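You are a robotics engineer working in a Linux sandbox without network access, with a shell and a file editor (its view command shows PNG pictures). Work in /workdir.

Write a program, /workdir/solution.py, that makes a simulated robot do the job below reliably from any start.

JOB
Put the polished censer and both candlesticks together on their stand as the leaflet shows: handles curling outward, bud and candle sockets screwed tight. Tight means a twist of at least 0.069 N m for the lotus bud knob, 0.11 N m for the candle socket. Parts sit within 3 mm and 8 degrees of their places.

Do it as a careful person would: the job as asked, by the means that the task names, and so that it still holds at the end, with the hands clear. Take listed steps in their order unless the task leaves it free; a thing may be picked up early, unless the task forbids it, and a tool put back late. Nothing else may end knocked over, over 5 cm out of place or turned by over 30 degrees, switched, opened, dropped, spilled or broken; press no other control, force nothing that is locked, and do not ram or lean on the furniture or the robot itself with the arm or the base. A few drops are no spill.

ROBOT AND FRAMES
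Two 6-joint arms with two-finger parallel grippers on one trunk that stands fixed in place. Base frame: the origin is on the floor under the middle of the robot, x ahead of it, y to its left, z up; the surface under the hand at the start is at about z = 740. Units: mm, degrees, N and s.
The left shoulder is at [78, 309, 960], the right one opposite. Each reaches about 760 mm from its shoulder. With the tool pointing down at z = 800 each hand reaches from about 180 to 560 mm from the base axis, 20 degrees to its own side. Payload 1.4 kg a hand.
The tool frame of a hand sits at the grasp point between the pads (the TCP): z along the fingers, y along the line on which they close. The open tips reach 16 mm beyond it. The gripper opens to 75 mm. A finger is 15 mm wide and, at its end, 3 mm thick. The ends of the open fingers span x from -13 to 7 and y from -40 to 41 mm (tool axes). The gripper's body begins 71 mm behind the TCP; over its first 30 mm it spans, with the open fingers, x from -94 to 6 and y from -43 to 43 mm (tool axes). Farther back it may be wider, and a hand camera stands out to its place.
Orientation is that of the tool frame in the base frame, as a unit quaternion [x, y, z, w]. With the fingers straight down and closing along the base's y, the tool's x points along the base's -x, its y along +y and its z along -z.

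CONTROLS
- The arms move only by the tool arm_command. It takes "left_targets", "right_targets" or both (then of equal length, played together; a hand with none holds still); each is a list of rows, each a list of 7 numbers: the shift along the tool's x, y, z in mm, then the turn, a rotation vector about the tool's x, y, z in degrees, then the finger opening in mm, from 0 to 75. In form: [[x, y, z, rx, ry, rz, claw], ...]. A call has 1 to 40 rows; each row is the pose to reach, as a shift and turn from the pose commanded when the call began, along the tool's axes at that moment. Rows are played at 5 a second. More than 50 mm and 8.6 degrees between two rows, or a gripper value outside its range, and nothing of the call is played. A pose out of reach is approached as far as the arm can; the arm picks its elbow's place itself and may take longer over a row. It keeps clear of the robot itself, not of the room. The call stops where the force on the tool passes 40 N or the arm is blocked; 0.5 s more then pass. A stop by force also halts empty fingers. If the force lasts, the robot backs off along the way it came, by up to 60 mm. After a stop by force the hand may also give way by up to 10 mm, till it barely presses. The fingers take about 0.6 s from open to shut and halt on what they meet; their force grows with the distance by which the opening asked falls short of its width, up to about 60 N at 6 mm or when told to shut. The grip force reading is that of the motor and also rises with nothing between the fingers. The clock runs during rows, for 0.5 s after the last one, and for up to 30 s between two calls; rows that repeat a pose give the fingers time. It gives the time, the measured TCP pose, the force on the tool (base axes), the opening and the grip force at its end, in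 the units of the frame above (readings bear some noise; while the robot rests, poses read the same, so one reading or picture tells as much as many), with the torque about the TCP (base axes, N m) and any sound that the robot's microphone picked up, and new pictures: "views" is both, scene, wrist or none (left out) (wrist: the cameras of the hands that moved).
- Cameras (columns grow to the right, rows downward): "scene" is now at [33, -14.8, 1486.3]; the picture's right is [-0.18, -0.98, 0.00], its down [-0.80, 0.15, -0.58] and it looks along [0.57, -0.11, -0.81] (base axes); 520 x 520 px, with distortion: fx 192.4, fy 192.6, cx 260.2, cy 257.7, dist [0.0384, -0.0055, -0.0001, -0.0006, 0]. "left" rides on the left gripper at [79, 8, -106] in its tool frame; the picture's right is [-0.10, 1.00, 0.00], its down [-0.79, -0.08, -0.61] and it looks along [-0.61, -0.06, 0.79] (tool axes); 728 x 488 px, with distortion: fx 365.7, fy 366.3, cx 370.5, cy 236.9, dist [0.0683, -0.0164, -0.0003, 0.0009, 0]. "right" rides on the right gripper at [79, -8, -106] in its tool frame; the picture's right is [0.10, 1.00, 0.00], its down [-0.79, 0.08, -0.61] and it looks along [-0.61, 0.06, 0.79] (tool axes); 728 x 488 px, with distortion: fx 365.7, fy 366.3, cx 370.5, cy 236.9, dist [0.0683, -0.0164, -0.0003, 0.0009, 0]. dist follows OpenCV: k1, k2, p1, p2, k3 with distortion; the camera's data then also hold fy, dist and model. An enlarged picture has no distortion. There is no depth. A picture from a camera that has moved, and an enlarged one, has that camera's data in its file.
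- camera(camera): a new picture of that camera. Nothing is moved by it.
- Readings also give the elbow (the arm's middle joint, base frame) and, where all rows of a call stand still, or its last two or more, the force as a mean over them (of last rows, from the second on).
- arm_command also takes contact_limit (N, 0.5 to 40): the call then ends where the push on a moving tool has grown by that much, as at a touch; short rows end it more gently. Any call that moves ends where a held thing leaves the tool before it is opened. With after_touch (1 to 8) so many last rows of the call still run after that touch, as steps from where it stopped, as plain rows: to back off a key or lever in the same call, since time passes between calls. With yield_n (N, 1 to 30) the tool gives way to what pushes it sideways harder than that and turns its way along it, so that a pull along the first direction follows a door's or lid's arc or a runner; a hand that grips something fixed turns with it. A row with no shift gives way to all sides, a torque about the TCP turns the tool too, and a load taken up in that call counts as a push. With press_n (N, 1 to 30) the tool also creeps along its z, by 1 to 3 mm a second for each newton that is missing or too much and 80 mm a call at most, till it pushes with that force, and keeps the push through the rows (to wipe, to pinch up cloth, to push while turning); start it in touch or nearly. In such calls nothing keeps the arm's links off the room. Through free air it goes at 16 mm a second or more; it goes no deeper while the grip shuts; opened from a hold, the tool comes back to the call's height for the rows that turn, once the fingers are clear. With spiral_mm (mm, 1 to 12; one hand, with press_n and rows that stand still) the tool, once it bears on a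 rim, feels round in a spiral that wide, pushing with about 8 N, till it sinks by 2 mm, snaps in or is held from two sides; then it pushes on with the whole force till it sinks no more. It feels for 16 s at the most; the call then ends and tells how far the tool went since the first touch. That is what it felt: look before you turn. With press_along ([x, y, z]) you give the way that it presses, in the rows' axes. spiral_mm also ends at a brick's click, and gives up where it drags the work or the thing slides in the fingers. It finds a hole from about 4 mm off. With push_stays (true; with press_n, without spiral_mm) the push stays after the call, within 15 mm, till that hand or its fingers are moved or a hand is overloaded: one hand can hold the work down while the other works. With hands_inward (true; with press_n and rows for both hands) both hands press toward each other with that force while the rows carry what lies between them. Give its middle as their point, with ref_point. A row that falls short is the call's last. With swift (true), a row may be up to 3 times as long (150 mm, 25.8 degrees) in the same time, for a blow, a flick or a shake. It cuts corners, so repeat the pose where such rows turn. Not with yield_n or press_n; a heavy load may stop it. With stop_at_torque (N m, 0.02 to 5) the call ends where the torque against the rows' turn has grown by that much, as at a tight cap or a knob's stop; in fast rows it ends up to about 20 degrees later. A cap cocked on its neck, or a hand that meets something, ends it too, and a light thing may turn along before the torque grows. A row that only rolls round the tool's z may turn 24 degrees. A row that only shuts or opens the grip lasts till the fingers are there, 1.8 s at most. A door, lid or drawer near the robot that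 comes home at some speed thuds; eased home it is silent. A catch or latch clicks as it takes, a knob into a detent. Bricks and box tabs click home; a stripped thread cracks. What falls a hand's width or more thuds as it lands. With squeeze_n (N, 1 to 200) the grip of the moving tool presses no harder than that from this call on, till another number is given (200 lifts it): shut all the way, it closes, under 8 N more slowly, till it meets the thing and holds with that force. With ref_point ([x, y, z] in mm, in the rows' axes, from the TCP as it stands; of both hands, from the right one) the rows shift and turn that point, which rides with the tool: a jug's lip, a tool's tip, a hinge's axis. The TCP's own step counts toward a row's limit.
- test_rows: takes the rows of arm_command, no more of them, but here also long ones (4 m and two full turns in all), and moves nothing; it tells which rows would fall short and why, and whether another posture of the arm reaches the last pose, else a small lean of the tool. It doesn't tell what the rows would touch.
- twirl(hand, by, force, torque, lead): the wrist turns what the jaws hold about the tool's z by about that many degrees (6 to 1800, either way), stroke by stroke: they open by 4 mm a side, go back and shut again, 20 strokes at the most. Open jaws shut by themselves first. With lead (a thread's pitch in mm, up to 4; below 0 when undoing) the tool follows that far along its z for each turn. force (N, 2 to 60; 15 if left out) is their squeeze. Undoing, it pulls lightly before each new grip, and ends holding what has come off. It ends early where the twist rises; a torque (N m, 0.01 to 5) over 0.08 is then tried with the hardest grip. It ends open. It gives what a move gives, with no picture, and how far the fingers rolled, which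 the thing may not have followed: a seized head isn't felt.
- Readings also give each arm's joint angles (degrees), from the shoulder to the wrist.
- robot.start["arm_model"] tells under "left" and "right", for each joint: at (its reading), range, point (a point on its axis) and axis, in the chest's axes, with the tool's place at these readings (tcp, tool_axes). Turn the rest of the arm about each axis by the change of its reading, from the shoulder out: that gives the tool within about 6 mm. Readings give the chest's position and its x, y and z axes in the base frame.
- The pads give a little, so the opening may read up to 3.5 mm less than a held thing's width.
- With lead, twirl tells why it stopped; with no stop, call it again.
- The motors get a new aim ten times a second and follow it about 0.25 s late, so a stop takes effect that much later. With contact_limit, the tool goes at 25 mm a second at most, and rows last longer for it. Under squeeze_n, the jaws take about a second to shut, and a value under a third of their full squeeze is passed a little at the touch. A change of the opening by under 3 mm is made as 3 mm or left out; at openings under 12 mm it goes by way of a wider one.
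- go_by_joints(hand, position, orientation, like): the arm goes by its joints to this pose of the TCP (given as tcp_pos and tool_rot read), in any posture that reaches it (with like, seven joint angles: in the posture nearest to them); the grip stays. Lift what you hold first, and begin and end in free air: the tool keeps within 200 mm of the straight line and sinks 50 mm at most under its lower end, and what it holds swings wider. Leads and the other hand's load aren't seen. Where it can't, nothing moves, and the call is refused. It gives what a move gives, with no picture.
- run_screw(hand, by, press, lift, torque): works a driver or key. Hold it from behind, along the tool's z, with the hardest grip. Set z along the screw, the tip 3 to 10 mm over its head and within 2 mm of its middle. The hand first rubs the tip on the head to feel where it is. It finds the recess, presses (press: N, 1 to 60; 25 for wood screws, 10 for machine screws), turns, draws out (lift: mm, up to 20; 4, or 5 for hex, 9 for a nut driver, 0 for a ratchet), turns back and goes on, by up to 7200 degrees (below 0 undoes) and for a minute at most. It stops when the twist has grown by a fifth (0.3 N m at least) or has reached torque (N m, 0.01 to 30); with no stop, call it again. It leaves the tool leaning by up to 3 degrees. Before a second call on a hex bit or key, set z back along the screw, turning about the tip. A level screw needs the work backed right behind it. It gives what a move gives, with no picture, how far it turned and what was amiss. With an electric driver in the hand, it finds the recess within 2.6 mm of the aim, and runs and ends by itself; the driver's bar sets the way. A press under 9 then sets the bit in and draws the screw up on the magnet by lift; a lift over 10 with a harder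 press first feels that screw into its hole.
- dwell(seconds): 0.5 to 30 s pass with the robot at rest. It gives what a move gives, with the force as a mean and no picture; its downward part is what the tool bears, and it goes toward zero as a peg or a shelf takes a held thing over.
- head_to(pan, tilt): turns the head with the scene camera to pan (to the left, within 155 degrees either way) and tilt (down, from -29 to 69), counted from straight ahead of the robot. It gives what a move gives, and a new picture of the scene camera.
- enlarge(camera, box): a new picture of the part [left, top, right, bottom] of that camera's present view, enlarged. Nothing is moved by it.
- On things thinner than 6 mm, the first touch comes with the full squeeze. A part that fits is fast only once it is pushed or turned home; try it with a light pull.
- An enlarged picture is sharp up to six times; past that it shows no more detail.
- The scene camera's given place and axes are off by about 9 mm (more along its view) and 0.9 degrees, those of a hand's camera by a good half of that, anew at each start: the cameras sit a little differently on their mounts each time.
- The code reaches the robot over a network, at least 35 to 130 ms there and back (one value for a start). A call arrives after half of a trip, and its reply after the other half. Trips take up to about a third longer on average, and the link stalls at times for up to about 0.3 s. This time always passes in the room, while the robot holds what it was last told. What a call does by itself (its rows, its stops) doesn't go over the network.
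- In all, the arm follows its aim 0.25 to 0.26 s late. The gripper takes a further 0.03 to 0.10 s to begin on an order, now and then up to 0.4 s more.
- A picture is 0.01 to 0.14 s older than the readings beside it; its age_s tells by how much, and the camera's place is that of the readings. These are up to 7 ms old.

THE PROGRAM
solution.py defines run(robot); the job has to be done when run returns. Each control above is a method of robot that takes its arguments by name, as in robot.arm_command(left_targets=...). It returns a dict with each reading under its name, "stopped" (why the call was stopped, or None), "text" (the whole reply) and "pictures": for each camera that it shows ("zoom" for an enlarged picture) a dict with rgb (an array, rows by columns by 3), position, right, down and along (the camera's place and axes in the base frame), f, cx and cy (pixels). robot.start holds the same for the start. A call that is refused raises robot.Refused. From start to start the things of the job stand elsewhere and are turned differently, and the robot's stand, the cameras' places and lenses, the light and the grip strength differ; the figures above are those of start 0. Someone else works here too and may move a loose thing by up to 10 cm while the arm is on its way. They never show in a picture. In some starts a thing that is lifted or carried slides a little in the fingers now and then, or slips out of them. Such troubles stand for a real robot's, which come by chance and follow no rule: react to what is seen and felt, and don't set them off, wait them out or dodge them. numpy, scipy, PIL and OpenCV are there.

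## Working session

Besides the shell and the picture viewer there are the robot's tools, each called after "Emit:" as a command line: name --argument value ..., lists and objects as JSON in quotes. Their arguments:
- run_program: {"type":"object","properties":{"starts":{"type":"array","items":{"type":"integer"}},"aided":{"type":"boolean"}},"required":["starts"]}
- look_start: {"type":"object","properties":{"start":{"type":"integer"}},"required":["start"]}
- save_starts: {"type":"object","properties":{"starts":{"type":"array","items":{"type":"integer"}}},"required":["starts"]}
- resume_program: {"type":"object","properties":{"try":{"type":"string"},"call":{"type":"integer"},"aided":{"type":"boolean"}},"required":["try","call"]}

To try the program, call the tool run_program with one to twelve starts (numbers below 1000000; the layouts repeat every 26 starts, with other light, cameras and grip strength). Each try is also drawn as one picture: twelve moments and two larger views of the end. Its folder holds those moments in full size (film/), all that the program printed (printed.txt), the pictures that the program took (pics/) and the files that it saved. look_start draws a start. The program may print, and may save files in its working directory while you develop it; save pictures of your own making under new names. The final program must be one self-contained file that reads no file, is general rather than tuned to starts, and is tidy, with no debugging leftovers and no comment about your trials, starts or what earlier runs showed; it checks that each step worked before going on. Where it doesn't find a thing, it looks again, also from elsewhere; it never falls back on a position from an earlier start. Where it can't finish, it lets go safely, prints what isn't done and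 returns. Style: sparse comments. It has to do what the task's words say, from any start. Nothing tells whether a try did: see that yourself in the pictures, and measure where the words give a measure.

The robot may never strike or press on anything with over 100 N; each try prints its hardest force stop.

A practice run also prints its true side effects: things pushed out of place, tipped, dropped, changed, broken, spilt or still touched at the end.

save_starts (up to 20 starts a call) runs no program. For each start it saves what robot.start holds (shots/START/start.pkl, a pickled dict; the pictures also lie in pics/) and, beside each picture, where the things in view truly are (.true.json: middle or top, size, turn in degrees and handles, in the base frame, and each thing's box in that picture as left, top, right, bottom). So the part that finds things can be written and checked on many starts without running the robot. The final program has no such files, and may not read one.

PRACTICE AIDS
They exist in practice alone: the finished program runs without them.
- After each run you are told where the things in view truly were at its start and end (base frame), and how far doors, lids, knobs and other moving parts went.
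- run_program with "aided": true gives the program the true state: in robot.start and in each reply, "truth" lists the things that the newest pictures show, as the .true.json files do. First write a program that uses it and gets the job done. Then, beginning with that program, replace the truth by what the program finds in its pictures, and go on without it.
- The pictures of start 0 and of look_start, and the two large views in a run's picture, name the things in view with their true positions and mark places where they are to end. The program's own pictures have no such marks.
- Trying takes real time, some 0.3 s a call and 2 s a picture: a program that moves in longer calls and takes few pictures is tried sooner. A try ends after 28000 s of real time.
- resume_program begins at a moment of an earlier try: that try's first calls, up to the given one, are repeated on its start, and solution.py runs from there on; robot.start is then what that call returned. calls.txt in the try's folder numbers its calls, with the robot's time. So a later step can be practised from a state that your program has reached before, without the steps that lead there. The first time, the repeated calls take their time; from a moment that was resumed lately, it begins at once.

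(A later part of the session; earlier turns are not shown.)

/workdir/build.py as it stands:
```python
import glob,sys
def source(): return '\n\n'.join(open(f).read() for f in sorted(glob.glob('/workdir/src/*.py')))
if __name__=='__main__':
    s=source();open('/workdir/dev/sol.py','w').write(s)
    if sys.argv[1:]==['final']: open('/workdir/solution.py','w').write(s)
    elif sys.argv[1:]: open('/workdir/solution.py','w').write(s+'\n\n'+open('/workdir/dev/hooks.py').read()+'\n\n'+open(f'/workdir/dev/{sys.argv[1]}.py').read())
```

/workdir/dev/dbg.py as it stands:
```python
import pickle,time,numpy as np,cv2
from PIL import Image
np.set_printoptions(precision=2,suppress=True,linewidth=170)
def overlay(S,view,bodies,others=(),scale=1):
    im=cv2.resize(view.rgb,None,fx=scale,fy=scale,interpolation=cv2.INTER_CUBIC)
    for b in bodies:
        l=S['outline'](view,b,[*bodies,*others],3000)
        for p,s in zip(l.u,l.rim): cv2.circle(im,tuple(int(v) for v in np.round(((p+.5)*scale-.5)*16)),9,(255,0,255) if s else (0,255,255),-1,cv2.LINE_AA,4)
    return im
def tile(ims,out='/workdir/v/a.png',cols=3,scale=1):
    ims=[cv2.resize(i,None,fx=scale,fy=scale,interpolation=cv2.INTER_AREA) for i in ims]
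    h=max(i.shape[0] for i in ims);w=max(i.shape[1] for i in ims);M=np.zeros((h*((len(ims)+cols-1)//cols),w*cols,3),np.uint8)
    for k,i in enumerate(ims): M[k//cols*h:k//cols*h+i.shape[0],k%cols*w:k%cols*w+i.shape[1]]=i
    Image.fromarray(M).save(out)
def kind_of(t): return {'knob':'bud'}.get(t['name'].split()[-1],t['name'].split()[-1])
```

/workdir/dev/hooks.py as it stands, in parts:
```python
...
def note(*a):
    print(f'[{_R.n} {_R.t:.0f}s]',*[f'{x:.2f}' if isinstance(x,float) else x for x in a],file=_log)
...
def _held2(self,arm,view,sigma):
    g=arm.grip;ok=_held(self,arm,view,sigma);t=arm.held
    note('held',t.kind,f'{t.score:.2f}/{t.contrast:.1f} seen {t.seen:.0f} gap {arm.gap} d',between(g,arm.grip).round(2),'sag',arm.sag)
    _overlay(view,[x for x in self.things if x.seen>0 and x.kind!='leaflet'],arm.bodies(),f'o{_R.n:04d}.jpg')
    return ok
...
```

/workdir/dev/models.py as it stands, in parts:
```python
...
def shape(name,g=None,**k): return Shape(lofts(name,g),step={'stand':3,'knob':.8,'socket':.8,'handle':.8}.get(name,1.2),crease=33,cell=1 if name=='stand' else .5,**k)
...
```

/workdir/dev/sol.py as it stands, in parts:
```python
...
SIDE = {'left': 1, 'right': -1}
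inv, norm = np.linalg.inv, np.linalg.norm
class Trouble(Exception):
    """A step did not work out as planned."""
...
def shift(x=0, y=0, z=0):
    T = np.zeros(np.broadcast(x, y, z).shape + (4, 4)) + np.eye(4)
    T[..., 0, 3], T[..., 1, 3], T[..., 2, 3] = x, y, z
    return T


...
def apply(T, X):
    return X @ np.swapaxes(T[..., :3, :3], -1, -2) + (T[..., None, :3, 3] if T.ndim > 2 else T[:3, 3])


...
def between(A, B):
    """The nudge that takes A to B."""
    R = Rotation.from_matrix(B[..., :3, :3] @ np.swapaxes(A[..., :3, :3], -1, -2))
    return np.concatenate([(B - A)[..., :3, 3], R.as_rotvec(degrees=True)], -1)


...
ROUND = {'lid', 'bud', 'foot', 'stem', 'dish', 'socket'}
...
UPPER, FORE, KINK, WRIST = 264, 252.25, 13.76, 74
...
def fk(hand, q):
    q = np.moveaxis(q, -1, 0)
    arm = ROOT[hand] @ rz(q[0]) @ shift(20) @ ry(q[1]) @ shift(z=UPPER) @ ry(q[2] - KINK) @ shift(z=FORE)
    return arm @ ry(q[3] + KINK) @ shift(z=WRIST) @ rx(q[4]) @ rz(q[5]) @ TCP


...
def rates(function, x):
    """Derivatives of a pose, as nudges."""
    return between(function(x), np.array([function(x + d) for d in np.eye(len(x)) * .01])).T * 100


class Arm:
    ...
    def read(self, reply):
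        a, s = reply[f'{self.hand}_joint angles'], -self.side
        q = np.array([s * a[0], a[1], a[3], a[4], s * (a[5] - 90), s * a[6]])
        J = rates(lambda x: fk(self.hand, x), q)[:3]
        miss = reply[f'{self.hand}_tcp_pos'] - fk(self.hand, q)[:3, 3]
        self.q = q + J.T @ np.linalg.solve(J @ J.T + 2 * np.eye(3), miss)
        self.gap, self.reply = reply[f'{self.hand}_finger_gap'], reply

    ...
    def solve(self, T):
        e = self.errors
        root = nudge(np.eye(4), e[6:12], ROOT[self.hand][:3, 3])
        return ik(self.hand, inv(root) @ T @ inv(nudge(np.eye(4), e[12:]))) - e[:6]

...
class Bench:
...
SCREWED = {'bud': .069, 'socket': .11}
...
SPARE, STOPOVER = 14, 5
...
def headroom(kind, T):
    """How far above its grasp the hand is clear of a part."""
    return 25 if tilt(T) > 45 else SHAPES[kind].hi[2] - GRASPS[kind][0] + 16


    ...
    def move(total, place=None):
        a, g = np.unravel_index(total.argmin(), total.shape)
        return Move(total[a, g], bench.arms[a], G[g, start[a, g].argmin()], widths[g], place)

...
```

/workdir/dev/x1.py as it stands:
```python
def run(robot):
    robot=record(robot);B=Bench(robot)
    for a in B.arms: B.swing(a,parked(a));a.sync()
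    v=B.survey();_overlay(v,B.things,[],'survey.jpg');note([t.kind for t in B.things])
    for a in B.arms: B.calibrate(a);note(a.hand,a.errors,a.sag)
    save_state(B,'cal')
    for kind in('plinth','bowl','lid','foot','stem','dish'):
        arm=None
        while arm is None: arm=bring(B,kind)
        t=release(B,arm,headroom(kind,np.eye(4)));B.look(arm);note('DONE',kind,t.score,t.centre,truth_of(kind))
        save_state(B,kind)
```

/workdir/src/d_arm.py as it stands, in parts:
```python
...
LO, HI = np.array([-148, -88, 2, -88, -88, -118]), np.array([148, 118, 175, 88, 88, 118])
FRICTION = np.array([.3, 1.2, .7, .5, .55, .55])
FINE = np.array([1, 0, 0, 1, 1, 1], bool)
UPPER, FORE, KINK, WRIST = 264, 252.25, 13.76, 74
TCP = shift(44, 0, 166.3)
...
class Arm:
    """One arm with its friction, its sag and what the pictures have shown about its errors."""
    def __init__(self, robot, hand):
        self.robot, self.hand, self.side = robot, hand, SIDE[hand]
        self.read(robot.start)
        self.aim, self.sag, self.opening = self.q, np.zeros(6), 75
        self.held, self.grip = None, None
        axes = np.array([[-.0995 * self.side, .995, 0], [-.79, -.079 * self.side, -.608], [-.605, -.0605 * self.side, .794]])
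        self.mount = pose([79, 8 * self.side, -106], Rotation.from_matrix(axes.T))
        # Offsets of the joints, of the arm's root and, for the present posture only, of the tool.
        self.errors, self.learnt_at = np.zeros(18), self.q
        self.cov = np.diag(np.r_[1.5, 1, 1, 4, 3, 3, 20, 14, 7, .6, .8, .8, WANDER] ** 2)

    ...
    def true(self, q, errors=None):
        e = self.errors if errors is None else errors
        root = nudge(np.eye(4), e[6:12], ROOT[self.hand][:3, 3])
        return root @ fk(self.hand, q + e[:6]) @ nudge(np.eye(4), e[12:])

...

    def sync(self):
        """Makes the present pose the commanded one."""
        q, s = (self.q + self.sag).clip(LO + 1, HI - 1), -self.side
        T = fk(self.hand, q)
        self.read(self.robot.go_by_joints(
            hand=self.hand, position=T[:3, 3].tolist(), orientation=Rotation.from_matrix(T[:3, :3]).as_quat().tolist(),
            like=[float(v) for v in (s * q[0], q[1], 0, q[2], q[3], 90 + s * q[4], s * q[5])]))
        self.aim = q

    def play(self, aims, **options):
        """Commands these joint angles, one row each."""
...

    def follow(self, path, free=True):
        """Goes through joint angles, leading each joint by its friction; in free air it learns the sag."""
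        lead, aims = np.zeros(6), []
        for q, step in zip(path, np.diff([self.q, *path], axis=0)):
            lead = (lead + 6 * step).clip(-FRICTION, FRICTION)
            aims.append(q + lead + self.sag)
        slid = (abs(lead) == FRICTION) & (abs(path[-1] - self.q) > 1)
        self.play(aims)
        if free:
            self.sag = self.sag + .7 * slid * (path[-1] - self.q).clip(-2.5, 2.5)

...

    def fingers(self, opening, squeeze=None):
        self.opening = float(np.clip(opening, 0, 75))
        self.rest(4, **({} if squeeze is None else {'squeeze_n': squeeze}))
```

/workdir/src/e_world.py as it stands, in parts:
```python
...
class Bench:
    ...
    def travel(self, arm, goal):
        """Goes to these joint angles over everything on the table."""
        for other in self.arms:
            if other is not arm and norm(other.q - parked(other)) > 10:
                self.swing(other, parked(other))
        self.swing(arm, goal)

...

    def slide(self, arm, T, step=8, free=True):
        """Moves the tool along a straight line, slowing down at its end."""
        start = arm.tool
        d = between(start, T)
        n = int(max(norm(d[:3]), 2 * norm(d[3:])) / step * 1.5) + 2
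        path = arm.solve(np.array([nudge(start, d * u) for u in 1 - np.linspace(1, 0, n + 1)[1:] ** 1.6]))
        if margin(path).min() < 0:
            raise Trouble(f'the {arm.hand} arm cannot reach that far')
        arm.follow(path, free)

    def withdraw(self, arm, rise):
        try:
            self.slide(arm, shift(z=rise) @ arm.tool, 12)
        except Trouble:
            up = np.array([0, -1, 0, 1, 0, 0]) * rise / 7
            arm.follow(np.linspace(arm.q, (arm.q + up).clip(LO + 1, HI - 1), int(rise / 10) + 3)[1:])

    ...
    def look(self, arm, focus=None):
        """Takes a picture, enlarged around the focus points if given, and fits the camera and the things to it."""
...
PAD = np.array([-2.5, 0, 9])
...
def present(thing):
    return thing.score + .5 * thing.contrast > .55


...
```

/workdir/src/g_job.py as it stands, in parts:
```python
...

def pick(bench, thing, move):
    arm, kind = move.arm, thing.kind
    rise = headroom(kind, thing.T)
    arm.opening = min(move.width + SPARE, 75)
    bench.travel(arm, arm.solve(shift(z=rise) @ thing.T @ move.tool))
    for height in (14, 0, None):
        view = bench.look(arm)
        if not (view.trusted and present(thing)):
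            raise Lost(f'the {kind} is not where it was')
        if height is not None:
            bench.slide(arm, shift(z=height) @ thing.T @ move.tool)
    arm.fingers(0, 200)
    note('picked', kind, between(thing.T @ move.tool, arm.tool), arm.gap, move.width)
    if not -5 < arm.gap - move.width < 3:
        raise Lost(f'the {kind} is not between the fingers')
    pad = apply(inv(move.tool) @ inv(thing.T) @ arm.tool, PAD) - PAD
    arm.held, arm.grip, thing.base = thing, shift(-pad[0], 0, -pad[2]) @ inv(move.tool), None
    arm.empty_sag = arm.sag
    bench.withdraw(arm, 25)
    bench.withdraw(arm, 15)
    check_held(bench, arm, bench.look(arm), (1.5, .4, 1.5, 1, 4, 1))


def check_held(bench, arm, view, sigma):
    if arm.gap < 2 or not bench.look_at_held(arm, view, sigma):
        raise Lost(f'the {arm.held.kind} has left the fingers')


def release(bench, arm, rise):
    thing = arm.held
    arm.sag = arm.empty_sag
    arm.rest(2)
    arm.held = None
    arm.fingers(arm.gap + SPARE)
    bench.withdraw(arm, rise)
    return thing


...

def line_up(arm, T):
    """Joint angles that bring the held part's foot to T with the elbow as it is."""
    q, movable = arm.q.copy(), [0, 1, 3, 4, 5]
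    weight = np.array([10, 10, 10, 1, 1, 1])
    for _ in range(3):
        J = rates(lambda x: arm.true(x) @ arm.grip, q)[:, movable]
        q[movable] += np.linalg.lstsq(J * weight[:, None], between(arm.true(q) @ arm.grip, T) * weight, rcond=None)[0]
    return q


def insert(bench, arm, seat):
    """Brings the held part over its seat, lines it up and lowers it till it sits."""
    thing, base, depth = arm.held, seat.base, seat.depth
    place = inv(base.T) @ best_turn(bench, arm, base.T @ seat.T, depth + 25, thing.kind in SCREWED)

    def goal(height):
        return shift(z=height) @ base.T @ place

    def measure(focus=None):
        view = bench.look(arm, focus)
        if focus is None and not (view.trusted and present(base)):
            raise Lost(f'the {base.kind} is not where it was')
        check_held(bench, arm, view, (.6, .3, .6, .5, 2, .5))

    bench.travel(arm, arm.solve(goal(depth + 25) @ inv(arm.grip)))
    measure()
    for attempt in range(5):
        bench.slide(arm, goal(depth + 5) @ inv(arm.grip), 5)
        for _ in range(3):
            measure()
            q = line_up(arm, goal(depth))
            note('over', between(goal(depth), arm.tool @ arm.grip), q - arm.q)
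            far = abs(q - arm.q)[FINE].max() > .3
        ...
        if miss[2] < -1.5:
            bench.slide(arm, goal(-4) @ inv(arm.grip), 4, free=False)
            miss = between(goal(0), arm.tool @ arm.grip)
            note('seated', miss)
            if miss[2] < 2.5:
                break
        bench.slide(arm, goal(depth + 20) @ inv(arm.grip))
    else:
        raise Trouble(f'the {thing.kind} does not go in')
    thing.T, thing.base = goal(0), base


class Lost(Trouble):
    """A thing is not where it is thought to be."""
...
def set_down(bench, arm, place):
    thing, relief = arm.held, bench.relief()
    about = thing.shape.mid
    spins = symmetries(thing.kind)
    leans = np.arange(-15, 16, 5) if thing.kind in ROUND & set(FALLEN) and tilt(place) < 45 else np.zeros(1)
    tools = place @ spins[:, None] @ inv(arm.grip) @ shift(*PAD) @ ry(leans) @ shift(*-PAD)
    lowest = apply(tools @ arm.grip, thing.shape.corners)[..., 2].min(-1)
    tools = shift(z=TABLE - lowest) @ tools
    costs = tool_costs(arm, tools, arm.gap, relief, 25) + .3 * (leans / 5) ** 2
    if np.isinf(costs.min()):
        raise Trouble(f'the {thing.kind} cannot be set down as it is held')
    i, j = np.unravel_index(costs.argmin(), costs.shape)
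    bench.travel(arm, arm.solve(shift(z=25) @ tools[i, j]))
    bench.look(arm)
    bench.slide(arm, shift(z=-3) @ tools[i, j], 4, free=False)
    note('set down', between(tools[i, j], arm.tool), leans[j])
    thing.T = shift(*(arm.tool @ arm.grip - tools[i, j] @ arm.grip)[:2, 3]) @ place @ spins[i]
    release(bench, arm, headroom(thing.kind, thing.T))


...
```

Emit:
run_program --starts '[3,9,10,14]' --aided true

```text
start 3: the program ran to its end; ended at 438 s after 223 calls; force stops 0; side effects: none; picture: runs/023_start3/film.png
truly, at the start (base frame, mm): altar stand middle [561.0, -100.0, 752.0], turned 74.0 degrees; censer plinth middle [345.0, 109.0, 751.0], turned 115.0 degrees; censer bowl middle [659.0, -369.0, 774.0], turned 176.0 degrees; censer lid middle [368.0, -63.0, 758.0], turned -82.0 degrees; censer handle middle [491.0, 291.0, 779.0], turned 10.0 degrees; candlestick foot middle [566.0, 393.0, 794.0], turned 125.0 degrees; candlestick stem middle [369.0, 343.0, 767.0], turned -165.0 degrees; wax dish middle [666.0, 244.0, 746.0], turned 3.0 degrees; censer handle middle [501.0, 236.0, 779.0], turned 10.0 degrees; candlestick foot middle [614.0, -498.0, 794.0], turned -105.0 degrees; candlestick stem middle [335.0, -199.0, 767.0], turned -158.0 degrees; wax dish middle [440.0, -352.0, 746.0], turned -78.0 degrees; lotus bud knob middle [431.0, -134.0, 750.0], turned -27.0 degrees; candle socket middle [485.0, 155.0, 751.0], turned 1.0 degrees; candle socket middle [428.0, -272.0, 751.0], turned 171.0 degrees; handle block middle [487.0, 262.0, 751.0], turned -80.0 degrees
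truly, at the end (base frame, mm): altar stand middle [561.0, -100.0, 752.0], turned 74.0 degrees; censer plinth middle [345.0, 109.0, 751.0], turned 115.0 degrees; censer bowl middle [659.0, -369.0, 774.0], turned 177.0 degrees; censer lid middle [368.0, -63.0, 758.0], turned -82.0 degrees; censer handle middle [491.0, 291.0, 779.0], turned 10.0 degrees; candlestick foot middle [569.0, 392.0, 794.0], turned 125.0 degrees; candlestick stem middle [369.0, 343.0, 767.0], turned -165.0 degrees; wax dish middle [666.0, 244.0, 746.0], turned 3.0 degrees; censer handle middle [501.0, 236.0, 779.0], turned 10.0 degrees; candlestick foot middle [614.0, -498.0, 794.0], turned -105.0 degrees; candlestick stem middle [335.0, -199.0, 767.0], turned -158.0 degrees; wax dish middle [440.0, -352.0, 746.0], turned -78.0 degrees; lotus bud knob middle [431.0, -134.0, 750.0], turned -27.0 degrees; candle socket middle [485.0, 155.0, 751.0], turned 1.0 degrees; candle socket middle [428.0, -272.0, 751.0], turned 171.0 degrees; handle block middle [487.0, 262.0, 751.0], turned -80.0 degrees

start 9: the program ran to its end; ended at 464 s after 222 calls; force stops 0; side effects: none; picture: runs/023_start9/film.png
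truly, at the start (base frame, mm): altar stand middle [406.0, 67.0, 752.0], turned -80.0 degrees; censer plinth middle [584.0, 146.0, 751.0], turned 170.0 degrees; censer bowl middle [325.0, -369.0, 774.0], turned 82.0 degrees; censer lid middle [417.0, -223.0, 758.0], turned -113.0 degrees; censer handle middle [549.0, 364.0, 779.0], turned -1.0 degrees; candlestick foot middle [309.0, 387.0, 794.0], turned -98.0 degrees; candlestick stem middle [408.0, 423.0, 767.0], turned 60.0 degrees; wax dish middle [407.0, 345.0, 746.0], turned -121.0 degrees; censer handle middle [548.0, 308.0, 779.0], turned -1.0 degrees; candlestick foot middle [508.0, -301.0, 794.0], turned -130.0 degrees; candlestick stem middle [681.0, -209.0, 767.0], turned -177.0 degrees; wax dish middle [585.0, -142.0, 746.0], turned -176.0 degrees; lotus bud knob middle [570.0, 63.0, 750.0], turned 43.0 degrees; candle socket middle [288.0, 170.0, 751.0], turned 17.0 degrees; candle socket middle [273.0, -95.0, 751.0], turned -135.0 degrees; handle block middle [539.0, 337.0, 751.0], turned -91.0 degrees
truly, at the end (base frame, mm): altar stand middle [406.0, 67.0, 752.0], turned -80.0 degrees; censer plinth middle [584.0, 146.0, 751.0], turned 170.0 degrees; censer bowl middle [324.0, -370.0, 774.0], turned 82.0 degrees; censer lid middle [417.0, -223.0, 758.0], turned -113.0 degrees; censer handle middle [549.0, 364.0, 779.0], turned -1.0 degrees; candlestick foot middle [309.0, 387.0, 794.0], turned -98.0 degrees; candlestick stem middle [408.0, 423.0, 767.0], turned 60.0 degrees; wax dish middle [407.0, 345.0, 746.0], turned -121.0 degrees; censer handle middle [548.0, 308.0, 779.0], turned -1.0 degrees; candlestick foot middle [510.0, -300.0, 794.0], turned -130.0 degrees; candlestick stem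 middle [681.0, -209.0, 767.0], turned -177.0 degrees; wax dish middle [585.0, -142.0, 746.0], turned -176.0 degrees; lotus bud knob middle [570.0, 63.0, 750.0], turned 43.0 degrees; candle socket middle [288.0, 170.0, 751.0], turned 17.0 degrees; candle socket middle [273.0, -95.0, 751.0], turned -135.0 degrees

start 10: the program ran to its end; ended at 459 s after 222 calls; force stops 0; side effects: none; picture: runs/023_start10/film.png
truly, at the start (base frame, mm): altar stand middle [412.0, -43.0, 752.0], turned -88.0 degrees; censer plinth middle [266.0, -29.0, 751.0], turned 4.0 degrees; censer bowl middle [291.0, -340.0, 774.0], turned -79.0 degrees; censer lid middle [577.0, -97.0, 758.0], turned 29.0 degrees; censer handle middle [502.0, 264.0, 779.0], turned -18.0 degrees; candlestick foot middle [561.0, 114.0, 794.0], turned 40.0 degrees; candlestick stem middle [369.0, 254.0, 767.0], turned 152.0 degrees; wax dish middle [271.0, 273.0, 746.0], turned -92.0 degrees; censer handle middle [485.0, 210.0, 779.0], turned -18.0 degrees; candlestick foot middle [524.0, -387.0, 794.0], turned -113.0 degrees; candlestick stem middle [293.0, -208.0, 767.0], turned 33.0 degrees; wax dish middle [558.0, -196.0, 746.0], turned -11.0 degrees; lotus bud knob middle [307.0, -152.0, 750.0], turned -97.0 degrees; candle socket middle [234.0, 72.0, 751.0], turned 151.0 degrees; candle socket middle [246.0, -161.0, 751.0], turned -9.0 degrees; handle block middle [484.0, 240.0, 751.0], turned -108.0 degrees
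truly, at the end (base frame, mm): altar stand middle [412.0, -43.0, 752.0], turned -88.0 degrees; censer plinth middle [266.0, -29.0, 751.0], turned 4.0 degrees; censer bowl middle [288.0, -339.0, 774.0], turned -80.0 degrees; censer lid middle [577.0, -97.0, 758.0], turned 29.0 degrees; censer handle middle [502.0, 264.0, 779.0], turned -18.0 degrees; candlestick foot middle [561.0, 114.0, 794.0], turned 40.0 degrees; candlestick stem middle [369.0, 254.0, 767.0], turned 152.0 degrees; wax dish middle [271.0, 273.0, 746.0], turned -92.0 degrees; censer handle middle [485.0, 210.0, 779.0], turned -18.0 degrees; candlestick foot middle [523.0, -386.0, 794.0], turned -113.0 degrees; candlestick stem middle [293.0, -208.0, 767.0], turned 33.0 degrees; wax dish middle [558.0, -196.0, 746.0], turned -11.0 degrees; lotus bud knob middle [307.0, -152.0, 750.0], turned -97.0 degrees; candle socket middle [234.0, 72.0, 751.0], turned 151.0 degrees; candle socket middle [246.0, -161.0, 751.0], turned -9.0 degrees; censer leaflet middle [751.0, -136.0, 873.0], turned -85.0 degrees

start 14: the program ran to its end; ended at 460 s after 222 calls; force stops 0; side effects: none; picture: runs/023_start14/film.png
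truly, at the start (base frame, mm): altar stand middle [435.0, 0.0, 752.0], turned -90.0 degrees; censer plinth middle [315.0, 187.0, 751.0], turned -118.0 degrees; censer bowl middle [319.0, -317.0, 774.0], turned 103.0 degrees; censer lid middle [309.0, -20.0, 758.0], turned 90.0 degrees; censer handle middle [476.0, 372.0, 779.0], turned 3.0 degrees; candlestick foot middle [568.0, 75.0, 794.0], turned -42.0 degrees; candlestick stem middle [343.0, 403.0, 767.0], turned -77.0 degrees; wax dish middle [583.0, 345.0, 746.0], turned -66.0 degrees; censer handle middle [479.0, 316.0, 779.0], turned 3.0 degrees; candlestick foot middle [492.0, -247.0, 794.0], turned -56.0 degrees; candlestick stem middle [534.0, -65.0, 767.0], turned -85.0 degrees; wax dish middle [569.0, -147.0, 746.0], turned -91.0 degrees; lotus bud knob middle [426.0, -342.0, 750.0], turned -39.0 degrees; candle socket middle [393.0, 245.0, 751.0], turned 142.0 degrees; candle socket middle [688.0, -282.0, 751.0], turned -168.0 degrees; handle block middle [468.0, 344.0, 751.0], turned -87.0 degrees
truly, at the end (base frame, mm): altar stand middle [435.0, 0.0, 752.0], turned -90.0 degrees; censer plinth middle [315.0, 187.0, 751.0], turned -118.0 degrees; censer bowl middle [315.0, -322.0, 774.0], turned 101.0 degrees; censer lid middle [309.0, -20.0, 758.0], turned 90.0 degrees; censer handle middle [476.0, 372.0, 779.0], turned 3.0 degrees; candlestick foot middle [568.0, 75.0, 794.0], turned -42.0 degrees; candlestick stem middle [343.0, 403.0, 767.0], turned -77.0 degrees; wax dish middle [583.0, 345.0, 746.0], turned -66.0 degrees; censer handle middle [479.0, 316.0, 779.0], turned 3.0 degrees; candlestick foot middle [494.0, -248.0, 794.0], turned -56.0 degrees; candlestick stem middle [534.0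, -65.0, 767.0], turned -85.0 degrees; wax dish middle [569.0, -147.0, 746.0], turned -91.0 degrees; lotus bud knob middle [426.0, -342.0, 750.0], turned -39.0 degrees; candle socket middle [393.0, 245.0, 751.0], turned 142.0 degrees; candle socket middle [688.0, -282.0, 751.0], turned -168.0 degrees; censer leaflet middle [786.0, 58.0, 873.0], turned -95.0 degrees
```

```bash
cd /workdir/dev; cat > plays.py <<'E'
from sol import *
from dbg import *
def load(run):
    f=open(f'/workdir/runs/{run}/plays.pkl','rb');out=[]
    while 1:
        try: out.append(pickle.load(f))
        except EOFError: return out
def lever(hand,q,p):
    "torque per kg (Nm) needed to hold a mass at tool point p"
    return rates(lambda x:fk(hand,x)@shift(*p),q)[2]*57.3/1000*9.81
def own(hand,q):
    s=lambda a:np.sin(np.radians(a))
    t=lever(hand,q,[-44,0,-110])*1.0
    t[2]-=9.81*.8*.16*s(q[1]+q[2]-KINK);t[1]-=9.81*(.8*(.16*s(q[1]+q[2]-KINK)+.264*s(q[1]))+1.2*.15*s(q[1]))
    return t
E
cat > t_fr.py <<'E'
from plays import *
for s in 3,9,10,14:
    P=load(f'023_start{s}')
    for h in SIDE:
      for held in (None,'bowl','foot'):
        D=[p for p in P if p['hand']==h and p['tag']=='ramp' and p['held']==held]
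        if not D: continue
        S=np.array([np.sign(p['aims'][-1]-p['aims'][1]) for p in D]);E=np.array([p['aims'][-1]-p['q'] for p in D]);mv=np.array([(p['q']-p['q0']) for p in D])*S
        out=[]
        for j in range(6):
            k=mv[:,j]>.4;A=np.c_[np.ones(k.sum()),S[k,j]];x=np.linalg.lstsq(A,E[k,j],rcond=None)[0];out.append([*x,(E[k,j]-A@x).std()])
        out=np.array(out);print(s,h[0],f'{held!s:5}',len(D),'sag',out[:,0],'band',out[:,1],'sd',out[:,2])
E
OPENBLAS_NUM_THREADS=1 python t_fr.py; grep -h "picked\|set down" ../runs/023_start*/log.txt
```

```text
3 l None  32 sag [ 0.02 -0.18 -0.15 -0.07 -0.03  0.01] band [0.41 1.23 0.71 0.6  0.62 0.58] sd [0.08 0.19 0.24 0.22 0.09 0.1 ]
3 l foot  20 sag [-0.02 -0.67 -0.39 -0.33  0.02 -0.02] band [0.38 1.38 0.74 0.67 0.66 0.57] sd [0.09 0.22 0.18 0.37 0.3  0.11]
3 r None  32 sag [-0.03 -0.15 -0.21 -0.03 -0.05  0.01] band [0.27 1.38 0.69 0.63 0.69 0.48] sd [0.08 0.27 0.23 0.2  0.13 0.14]
3 r bowl  20 sag [-0.11 -0.79 -0.68 -0.74 -0.18 -0.14] band [0.32 1.33 0.93 0.57 0.81 0.5 ] sd [0.1  0.28 0.25 0.54 0.34 0.14]
9 l None  32 sag [-0.04 -0.13 -0.19 -0.03 -0.04 -0.03] band [0.37 1.2  0.77 0.61 0.68 0.67] sd [0.11 0.16 0.21 0.16 0.12 0.15]
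9 r None  32 sag [-0.01 -0.14 -0.21  0.01  0.03  0.01] band [0.32 1.22 0.66 0.73 0.67 0.67] sd [0.1  0.19 0.2  0.25 0.15 0.15]
9 r bowl  20 sag [-0.05 -0.99 -0.45 -0.69 -0.08 -0.02] band [0.32 1.3  0.91 0.88 1.09 0.73] sd [0.08 0.17 0.19 0.36 0.48 0.11]
9 r foot  20 sag [-0.08 -0.71 -0.42 -0.55  0.15 -0.03] band [0.3  1.33 0.84 0.77 0.93 0.68] sd [0.07 0.29 0.2  0.28 0.48 0.14]
10 l None  32 sag [ 0.01 -0.27 -0.11 -0.03  0.03  0.  ] band [0.3  1.35 0.74 0.51 0.78 0.62] sd [0.1  0.3  0.24 0.18 0.1  0.11]
10 r None  32 sag [-0.03 -0.24 -0.16 -0.07  0.02  0.01] band [0.35 1.39 0.61 0.74 0.74 0.68] sd [0.08 0.28 0.27 0.31 0.12 0.12]
10 r bowl  20 sag [ 0.02 -0.92 -0.54 -0.07  0.1   0.01] band [0.35 1.3  0.82 0.7  0.9  0.64] sd [0.09 0.23 0.26 0.23 0.43 0.12]
10 r foot  20 sag [ 0.03 -0.7  -0.19 -0.18  0.07  0.07] band [0.36 1.37 0.89 0.66 0.85 0.65] sd [0.1  0.3  0.27 0.34 0.29 0.15]
14 l None  32 sag [-0.06 -0.21 -0.15  0.03 -0.01 -0.04] band [0.39 1.23 0.64 0.59 0.67 0.61] sd [0.08 0.25 0.23 0.22 0.13 0.12]
14 r None  32 sag [-0.02 -0.14 -0.13 -0.09  0.02 -0.03] band [0.32 1.16 0.73 0.73 0.78 0.59] sd [0.1  0.29 0.19 0.17 0.15 0.14]
14 r bowl  20 sag [-0.09 -0.83 -0.65 -0.04  0.35 -0.17] band [0.32 1.39 0.67 0.69 1.05 0.61] sd [0.07 0.17 0.26 0.32 0.52 0.12]
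14 r foot  20 sag [-0.04 -0.51 -0.51 -0.23  0.08 -0.1 ] band [0.34 1.26 0.83 0.8  0.82 0.55] sd [0.08 0.23 0.19 0.38 0.22 0.1 ]
[137 281s] picked bowl [ 0.61 -0.34  0.97  0.27 -0.37 -0.09] 52.90 54
[173 363s] set down [-2.31  0.74 -0.76  0.46  0.74 -0.42] 0.00
[183 378s] picked foot [ 0.56 -0.13  1.69 -0.04 -0.21 -0.06] 5.20 6
[219 453s] set down [-0.92  0.25  0.4   0.06  0.4   0.37] 0.00
[137 282s] picked bowl [ 3.19 -0.36  1.5  -0.01 -0.73 -0.08] 52.80 54
[173 368s] set down [-0.12 -3.32  5.63 -0.83  0.53  0.11] 0.00
[183 381s] picked foot [-0.27  0.23  0.29  0.12 -0.22 -0.01] 5.00 6
[219 454s] set down [ 1.18 -0.92 -0.19 -0.37 -0.43  0.15] 0.00
[137 267s] picked bowl [ 0.63 -0.47  2.14  0.26 -0.49  0.26] 53.20 54
[173 341s] set down [0.8  2.15 0.75 0.08 0.22 0.26] 0.00
[184 360s] picked foot [ 1.19 -0.96  2.66  0.13 -0.46 -0.04] 5.00 6
[220 432s] set down [ 1.51  0.26  0.41 -0.06 -0.33  0.  ] 0.00
[137 284s] picked bowl [ 1.58  0.18  0.56 -0.14 -0.49  0.3 ] 53.40 54
[173 365s] set down [-1.11 -0.78 -0.15 -0.47  0.42 -0.  ] 0.00
[183 380s] picked foot [-0.27 -0.98 -0.95 -0.16 -0.   -0.2 ] 5.10 6
[219 459s] set down [ 1.51  2.25  0.61  0.11 -0.57  0.16] 0.00
```

```bash
cd /workdir/dev; cat > t_fr.py <<'E'
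from plays import *
KP=np.array([80,80,80,10,10,10])/57.3
rows=[]
for s in 3,9,10,14:
    for p in load(f'023_start{s}'):
        if p['by'][0]!='follow' or p['by'][2] in('set_down',) or len(p['aims'])<3: continue
        if p['by'][1] not in('wander','slide','swing'): continue
        if p['by'][2] in ('withdraw',): continue
        d=p['aims'][-1]-p['aims'][max(0,len(p['aims'])-5)] if p['by'][1]!='wander' else p['aims'][-1]-p['aims'][1]
        S=np.sign(d);mv=(p['q']-p['q0'])*S
        ok=(abs(d)>.3)&((mv>.4)|(p['by'][1]=='swing'))
        com={'bowl':38,'foot':18}.get(p['held'],0)
        L=lever(p['hand'],p['q'],apply(p['grip'],np.array([0,0,com]))) if p['held'] else np.zeros(6)
        rows.append(dict(key=(s,p['hand']),by=p['by'][1],S=S,ok=ok,E=p['aims'][-1]-p['q'],own=own(p['hand'],p['q']),L=L,held=p['held'],q=p['q']))
keys=sorted({r['key'] for r in rows})
for j in range(6):
  for per in 0,1:
    R=[r for r in rows if r['ok'][j]]
    m=lambda r:{'bowl':.22,'foot':.16,None:0}[r['held']]
    A=np.array([[1,r['own'][j],r['L'][j]/KP[j]*(r['held']=='bowl'),r['L'][j]/KP[j]*(r['held']=='foot'),r['S'][j],r['S'][j]*abs(r['own'][j]+m(r)*r['L'][j]),r['S'][j]*(r['by']=='swing')]+[r['S'][j]*(r['key']==k)*per for k in keys]+[(r['key']==k)*per for k in keys] for r in R]);y=np.array([r['E'][j] for r in R])
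    x=np.linalg.solve(A.T@A+np.diag([1e-6]*7+[1]*16),A.T@y);e=y-A@x
    if per: print('     ',x[7:15],x[15:],'sd %.2f'%e.std())
    else: print(j,len(R),'c,own,bowl,foot,band,load,swing',x[:7].round(3).tolist(),'sd',[round(float(e[[r['by']==b for r in R]].std()),2) for b in('wander','slide','swing')],'own',np.percentile([r['own'][j] for r in R],[10,90]))
E
OPENBLAS_NUM_THREADS=1 python t_fr.py
```

```text
0 584 c,own,bowl,foot,band,load,swing [-0.02, 0.0, 0.0, 0.0, 0.338, 0.0, -0.009] sd [0.1, 0.11, 0.13] own [0. 0.]
      [ 0.05 -0.05  0.03 -0.02 -0.03  0.01  0.04 -0.03] [ 0.03 -0.02 -0.01 -0.    0.03  0.03 -0.03 -0.02] sd 0.10
1 643 c,own,bowl,foot,band,load,swing [-0.053, 0.019, 0.281, 0.175, 0.278, 0.154, -0.045] sd [0.17, 0.16, 0.23] own [-8.17 -4.37]
      [-0.03  0.03 -0.01  0.01  0.01 -0.01 -0.04  0.05] [ 0.01  0.08 -0.01 -0.01 -0.04 -0.06 -0.01  0.04] sd 0.18
2 690 c,own,bowl,foot,band,load,swing [-0.048, 0.02, 0.24, 0.125, 0.204, 0.137, 0.05] sd [0.25, 0.28, 0.38] own [-4.22 -3.62]
      [-0.02  0.01  0.07 -0.01  0.01  0.01 -0.06 -0.01] [-0.   -0.07  0.01 -0.    0.02  0.11 -0.04 -0.03] sd 0.29
3 697 c,own,bowl,foot,band,load,swing [0.025, 0.205, 0.221, 0.129, 0.529, 0.381, -0.011] sd [0.21, 0.27, 0.26] own [-0.56 -0.02]
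      [-0.02 -0.05 -0.02  0.07 -0.08  0.08 -0.01  0.03] [-0.02  0.07 -0.02 -0.02 -0.03 -0.03 -0.04  0.09] sd 0.22
4 568 c,own,bowl,foot,band,load,swing [0.002, 0.243, 0.276, 0.164, 0.625, 0.734, -0.031] sd [0.14, 0.11, 0.15] own [-0.17  0.19]
      [-0.09 -0.01 -0.02 -0.02  0.1   0.03 -0.05  0.06] [-0.08 -0.02 -0.02  0.03  0.01  0.05 -0.01  0.04] sd 0.13
5 579 c,own,bowl,foot,band,load,swing [-0.016, -0.0, 0.2, 0.06, 0.608, 3.268, 0.176] sd [0.15, 0.02, 0.21] own [-0.  0.]
      [-0.03 -0.12  0.06  0.07  0.02  0.03  0.02 -0.06] [ 0.04 -0.01 -0.02  0.    0.02  0.03 -0.01 -0.06] sd 0.16
```

```bash
cd /workdir/dev; cat >> t_fr.py <<'E'
print()
fs=np.arange(.05,4,.002)
for j in range(6):
    R=[r for r in rows if r['ok'][j]]
    m=lambda r:{'bowl':.26,'foot':.155,None:0}[r['held']]
    A=np.array([[1,r['own'][j],r['L'][j]*m(r),r['S'][j],r['S'][j]*abs(r['own'][j]+m(r)*r['L'][j])] for r in R]);y=np.array([r['E'][j] for r in R])
    e=y-A@np.linalg.lstsq(A,y,rcond=None)[0];q=np.array([r['q'][j] for r in R]);S=np.array([r['S'][j] for r in R])
    for name,w in('odd',S),('even',S*0+1),('pos',None):
        pw=0
        for k in keys:
            i=np.array([r['key']==k for r in R]);z=e[i]*w[i]/e[i].std() if w is not None else np.ones(i.sum())
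            pw=pw+abs(np.exp(2j*np.pi*np.outer(fs,q[i]))@z)**2/i.sum()
        pw/=len(keys);pw[fs<.3]=0;b=pw.argmax();print(j,name,f'period {1/fs[b]:.3f} power {pw[b]:.1f} mean {pw.mean():.1f}',end=' | ')
    print()
E
OPENBLAS_NUM_THREADS=1 python t_fr.py | tail -7
python - <<'E'
from plays import *
P=load('022_start14')
for p in P:
    if p['by'][0]=='trim' and p['n']<84: print(p['n'],'pulse',p['aims'][0]-p['q0'],'centre',p['aims'][-1]-p['q0'],'moved',p['q']-p['q0'])
E
```

```text
0 odd period 0.271 power 2.6 mean 1.0 | 0 even period 0.745 power 2.9 mean 1.0 | 0 pos period 1.567 power 5.5 mean 1.1 | 
1 odd period 2.242 power 2.4 mean 1.0 | 1 even period 0.263 power 2.4 mean 1.0 | 1 pos period 1.502 power 2.8 mean 1.0 | 
2 odd period 0.409 power 2.8 mean 1.0 | 2 even period 1.548 power 4.0 mean 1.0 | 2 pos period 0.274 power 3.0 mean 1.0 | 
3 odd period 0.787 power 2.8 mean 1.0 | 3 even period 0.323 power 2.7 mean 1.0 | 3 pos period 1.302 power 2.6 mean 0.9 | 
4 odd period 0.745 power 2.6 mean 1.0 | 4 even period 1.333 power 2.6 mean 1.0 | 4 pos period 1.305 power 4.0 mean 1.0 | 
5 odd period 1.754 power 2.8 mean 1.0 | 5 even period 0.324 power 2.8 mean 1.0 | 5 pos period 1.449 power 4.3 mean 1.0 | Traceback (most recent call last):
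  File "<stdin>", line 2, in <module>
  File "/workdir/dev/plays.py", line 4, in load
    f=open(f'/workdir/runs/{run}/plays.pkl','rb');out=[]
FileNotFoundError: [Errno 2] No such file or directory: '/workdir/runs/022_start14/plays.pkl'
```

```bash
cd /workdir/dev; python - <<'E'
s=open('t_fr.py').read();s=s[:s.index('print()\nfs=')]
s=s[:s.index('for j in range(6):\n  for per')]
s+='''
fs=np.arange(.3,1.6,.0005)
for j in range(6):
    R=[r for r in rows if r['ok'][j]]
    m=lambda r:{'bowl':.26,'foot':.155,None:0}[r['held']]
    A=np.array([[1,r['own'][j],r['L'][j]*m(r),r['S'][j],r['S'][j]*abs(r['own'][j]+m(r)*r['L'][j])] for r in R]);y=np.array([r['E'][j] for r in R])
    e=y-A@np.linalg.lstsq(A,y,rcond=None)[0];q=np.array([r['q'][j] for r in R]);S=np.array([r['S'][j] for r in R])
    msg=f'{j}:'
    for k in keys:
        i=np.array([r['key']==k for r in R]);best=[]
        for f in fs:
            c,s=np.cos(2*np.pi*f*q[i]),np.sin(2*np.pi*f*q[i]);B=np.c_[c,s,c*S[i],s*S[i],c*0+1,S[i]]
            x=np.linalg.lstsq(B,e[i],rcond=None)[0];best.append(((e[i]-B@x).std()/e[i].std(),1/f,np.hypot(*x[:2]),np.hypot(*x[2:4])))
        msg+=' | %.2f P%.3f e%.2f o%.2f'%min(best)
    print(msg)
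'''
open('t_fr2.py','w').write(s)
E
OPENBLAS_NUM_THREADS=1 python t_fr2.py
```

```text
0: | 0.75 P2.706 e0.05 o0.05 | 0.79 P0.736 e0.03 o0.08 | 0.70 P0.975 e0.05 o0.10 | 0.90 P0.735 e0.05 o0.03 | 0.72 P1.035 e0.03 o0.11 | 0.89 P0.728 e0.03 o0.05 | 0.72 P0.707 e0.05 o0.04 | 0.87 P1.381 e0.04 o0.06
1: | 0.90 P1.730 e0.05 o0.06 | 0.90 P1.812 e0.07 o0.08 | 0.86 P1.255 e0.06 o0.05 | 0.92 P1.485 e0.09 o0.01 | 0.82 P3.263 e0.05 o0.11 | 0.93 P0.697 e0.11 o0.10 | 0.79 P0.765 e0.11 o0.13 | 0.89 P0.807 e0.09 o0.04
2: | 0.90 P0.709 e0.19 o0.04 | 0.89 P0.629 e0.14 o0.17 | 0.77 P1.515 e0.12 o0.17 | 0.92 P1.432 e0.12 o0.07 | 0.80 P1.712 e0.18 o0.12 | 0.89 P1.534 e0.20 o0.09 | 0.86 P0.815 e0.22 o0.24 | 0.92 P0.746 e0.08 o0.12
3: | 0.86 P1.701 e0.07 o0.16 | 0.89 P1.368 e0.09 o0.09 | 0.84 P0.803 e0.05 o0.13 | 0.91 P1.001 e0.05 o0.09 | 0.72 P1.548 e0.14 o0.05 | 0.91 P0.908 e0.05 o0.10 | 0.86 P0.743 e0.17 o0.06 | 0.91 P1.151 e0.11 o0.05
4: | 0.75 P1.161 e0.06 o0.01 | 0.91 P0.742 e0.08 o0.03 | 0.74 P0.742 e0.05 o0.10 | 0.92 P2.090 e0.02 o0.07 | 0.57 P1.339 e0.11 o0.06 | 0.89 P0.756 e0.07 o0.03 | 0.71 P1.321 e0.04 o0.08 | 0.81 P0.770 e0.06 o0.03
5: | 0.88 P1.733 e0.07 o0.09 | 0.77 P1.340 e0.11 o0.06 | 0.76 P2.347 e0.16 o0.08 | 0.85 P0.814 e0.03 o0.10 | 0.79 P1.456 e0.05 o0.13 | 0.87 P0.696 e0.12 o0.03 | 0.84 P0.688 e0.06 o0.14 | 0.85 P1.457 e0.05 o0.11
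```

```bash
cd /workdir
python - <<'E'
s=open('src/d_arm.py').read()
s=s.replace("""FRICTION = np.array([.3, 1.2, .7, .5, .55, .55])
FINE = np.array([1, 0, 0, 1, 1, 1], bool)
""","""STIFFNESS = np.radians([80, 80, 80, 10, 10, 10])
# Friction as degrees of lag: without load, and for each N m that the joint bears.
FRICTION, LOAD_FRICTION = np.array([.34, .28, .2, .53, .62, .62]), np.array([0, .154, .137, .38, .73, .7])
MASS = dict(plinth=.2, bowl=.26, lid=.08, bud=.02, handle=.02, foot=.155, stem=.06, dish=.05, socket=.03)
""")
s=s.replace("self.aim, self.sag, self.opening = self.q, np.zeros(6), 75","self.aim, self.opening = self.q, 75")
s=s.replace("""    def sync(self):
        \"\"\"Makes the present pose the commanded one.\"\"\"
        q, s = (self.q + self.sag).clip(LO + 1, HI - 1), -self.side
""","""    def drag(self, q):
        \"\"\"By how much a command has to allow for weight, and for friction.\"\"\"
        near = np.asarray(q)[..., None, :] + np.vstack([np.zeros(6), np.eye(6) * .1])
        T, upper, fore = fk(self.hand, near), np.radians(near[..., 1]), np.radians(near[..., 1] + near[..., 2] - KINK)
        own = T[..., 2, :] @ (-44, 0, -110, 1) + 391 * np.cos(upper) + 128 * np.cos(fore)
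        load = own * 0
        if self.held:
            load = MASS[self.held.kind] * T[..., 2, :] @ self.grip @ (0, 0, min(self.held.shape.mid[2], 28), 1)
        own, load = ((e[..., 1:] - e[..., :1]) * .00981 / np.radians(.1) for e in (own, load))
        return (.035 * own + load) / STIFFNESS, FRICTION + LOAD_FRICTION * abs(own + load)

    def sync(self):
        \"\"\"Makes the present pose the commanded one.\"\"\"
        q, s = (self.q + self.drag(self.q)[0]).clip(LO + 1, HI - 1), -self.side
""")
a=s.index("    def follow(");b=s.index("    def fingers(")
s=s[:a]+'''    def follow(self, path):
        """Goes through joint angles, leading each joint by its friction."""
        lead, aims = np.zeros(6), []
        for q, step, sag, friction in zip(path, np.diff([self.q, *path], axis=0), *self.drag(path)):
            lead = (lead + 6 * step).clip(-friction, friction)
            aims.append(q + lead + sag)
        self.play(aims)

    def rest(self, rows=1, **options):
        self.play([self.q + self.drag(self.q)[0]] * rows, **options)

    def solve_by(self, joints, T, offset):
        """Joint angles that bring a frame on the tool to T, its place before all, by these joints alone."""
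        q, weight = self.q.copy(), np.array([10, 10, 10, 1, 1, 1])
        for _ in range(3):
            J = rates(lambda x: self.true(x) @ offset, q)[:, joints] * weight[:, None]
            q[joints] += np.linalg.lstsq(J, between(self.true(q) @ offset, T) * weight, rcond=None)[0]
        return q

    def line_up(self, T, offset, tolerance, twist=2):
        """Sets the arm so that the shoulder alone will take a frame on the tool to T.

        Shoulder and elbow make no fine steps; the other joints do, by short pulses past their friction.
        """
        boost, way = np.zeros(6), np.zeros(6)
        for attempt in range(14):
            q = self.solve_by([0, 1, 3, 4, 5], T, offset)
            coarse = (abs(q - self.q) > [.25, 9, 9, 9, 9, twist]) & (attempt < 5)
            if not coarse.any():
                q = self.solve_by([1, 3, 4], T, offset)
            miss = (q - self.q) * [1, 0, 0, 1, 1, 1]
            wide = abs(miss) * norm(rates(lambda x: self.true(x) @ offset, q)[:3], axis=0)
            if not coarse.any() and norm(wide) < tolerance * max(1, attempt / 7):
                return True
            moving = coarse | (wide > .6 * tolerance) & [0, 0, 0, 1, 1, 0].__eq__(None).__bool__() if False else coarse | ((wide > .6 * tolerance) & (np.arange(6) > 2))
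            boost = np.where(np.sign(miss) == way, boost, -.12)
            before, way, (sag, friction) = self.q, np.sign(miss), self.drag(self.q)
            pulse = moving * (miss + way * (friction + boost))
            self.play([before + sag + pulse] * 2 + [before + sag + moving * miss])
            boost += moving * (.1 + .4 * abs(miss)).clip(0, .25) * ((self.q - before) * way < .4 * abs(miss))
        return False

    def lower(self, T, offset, pushes=2):
        """Lowers a frame on the tool to the height of T by the shoulder; returns how far it stays above."""
        down = np.eye(6)[1]
        rate = -rates(lambda x: self.true(x) @ offset, self.q)[2, 1]

        def above():
            return (self.tool @ offset - T)[2, 3]

        self.follow(self.q + np.outer([.4, .7, .9, 1, 1], down) * above() / rate)
        for _ in range(pushes):
            if above() > 1:
                self.play([self.aim + down * min(above() / rate, .35)] * 2)
        return above()

'''+s[b:]
s=s.replace("moving = coarse | (wide > .6 * tolerance) & [0, 0, 0, 1, 1, 0].__eq__(None).__bool__() if False else coarse | ((wide > .6 * tolerance) & (np.arange(6) > 2))","moving = coarse | ((wide > .6 * tolerance) & [False, False, False, True, True, False])")
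open('src/d_arm.py','w').write(s)

s=open('src/e_world.py').read()
s=s.replace("def slide(self, arm, T, step=8, free=True):","def slide(self, arm, T, step=8):").replace("arm.follow(path, free)","arm.follow(path)")
open('src/e_world.py','w').write(s)

s=open('src/g_job.py').read()
a=s.index("def pick(");b=s.index("def check_held(")
s=s[:a]+'''def pick(bench, thing, move):
    arm, kind = move.arm, thing.kind
    rise = headroom(kind, thing.T)

    def grasp():
        if not (bench.look(arm).trusted and present(thing)):
            raise Lost(f'the {kind} is not where it was')
        return thing.T @ move.tool

    arm.opening = min(move.width + SPARE, 75)
    bench.travel(arm, arm.solve(shift(z=rise) @ thing.T @ move.tool))
    bench.slide(arm, shift(z=7) @ grasp())
    T = grasp()
    arm.line_up(T @ shift(*PAD), shift(*PAD), 1, 2)
    arm.lower(T, np.eye(4))
    T = grasp()
    arm.fingers(0, 200)
    note('picked', kind, between(T, arm.tool), arm.gap, move.width)
    if not -5 < arm.gap - move.width < 3:
        raise Lost(f'the {kind} is not between the fingers')
    pad = apply(inv(T) @ arm.tool, PAD) - PAD
    arm.held, arm.grip, thing.base = thing, shift(-pad[0], 0, -pad[2]) @ inv(move.tool), None
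    bench.withdraw(arm, 30)
    check_held(bench, arm, bench.look(arm), (1.5, .4, 1.5, 1, 4, 1))


'''+s[b:]
s=s.replace("""    thing = arm.held
    arm.sag = arm.empty_sag
    arm.rest(2)
    arm.held = None
""","""    thing, arm.held = arm.held, None
    arm.rest(2)
""")
a=s.index("def line_up(");b=s.index("def insert(")
s=s[:a]+s[b:]
a=s.index("    bench.travel(arm, arm.solve(goal(depth + 25)");b=s.index("    else:\n        raise Trouble(f'the {thing.kind} does not go in')")
s=s[:a]+'''    def off(height):
        return between(goal(height), arm.tool @ arm.grip)

    bench.travel(arm, arm.solve(goal(depth + 25) @ inv(arm.grip)))
    measure()
    for attempt in range(5):
        bench.slide(arm, goal(depth + 6) @ inv(arm.grip), 5)
        for _ in range(3):
            measure()
            note('over', off(depth))
            before = arm.tool @ arm.grip
            arm.line_up(goal(depth), arm.grip, .35, 5 if thing.kind in ROUND else .4)
            if norm(between(before, arm.tool @ arm.grip)[:3]) < 1.5:
                break
        note('trimmed', arm.solve_by([1, 3, 4], goal(depth), arm.grip) - arm.q)
        arm.lower(goal(depth - 4), arm.grip)
        note('entry', off(depth))
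        measure()
        note('entry', off(depth))
        if thing.kind in SCREWED:
            break
        if off(depth)[2] < -2:
            bench.slide(arm, goal(-2) @ inv(arm.grip), 4)
            arm.lower(goal(-3), arm.grip, 1)
            note('seated', off(0))
            if off(0)[2] < 2:
                break
        bench.slide(arm, goal(depth + 20) @ inv(arm.grip))
'''+s[b:]
s=s.replace("bench.slide(arm, shift(z=-3) @ tools[i, j], 4, free=False)","bench.slide(arm, shift(z=5) @ tools[i, j], 6)\n    arm.lower(shift(z=-2) @ tools[i, j], np.eye(4))")
open('src/g_job.py','w').write(s)
s=open('dev/hooks.py').read()
s=s.replace(",'sag',arm.sag)",")")
open('dev/hooks.py','w').write(s)
s=open('dev/x1.py').read()
s=s.replace(",a.errors,a.sag)",",a.errors)")
open('dev/x1.py','w').write(s)
E
python build.py x1; cd dev; OPENBLAS_NUM_THREADS=1 python - <<'E'
from plays import *
import types
st=pickle.load(open('../shots/0/start.pkl','rb'));A=Arm(types.SimpleNamespace(start=st),'left');print(A.drag(A.q),own('left',A.q));print(A.drag([A.q,A.q+1])[0].shape)
E
```

```text
(array([ 0.  , -0.11, -0.09,  0.  , -0.  , -0.  ]), array([0.34, 0.95, 0.71, 0.53, 0.62, 0.62])) [ 0.   -4.33 -3.72  0.01 -0.   -0.  ]
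(2, 6)
```

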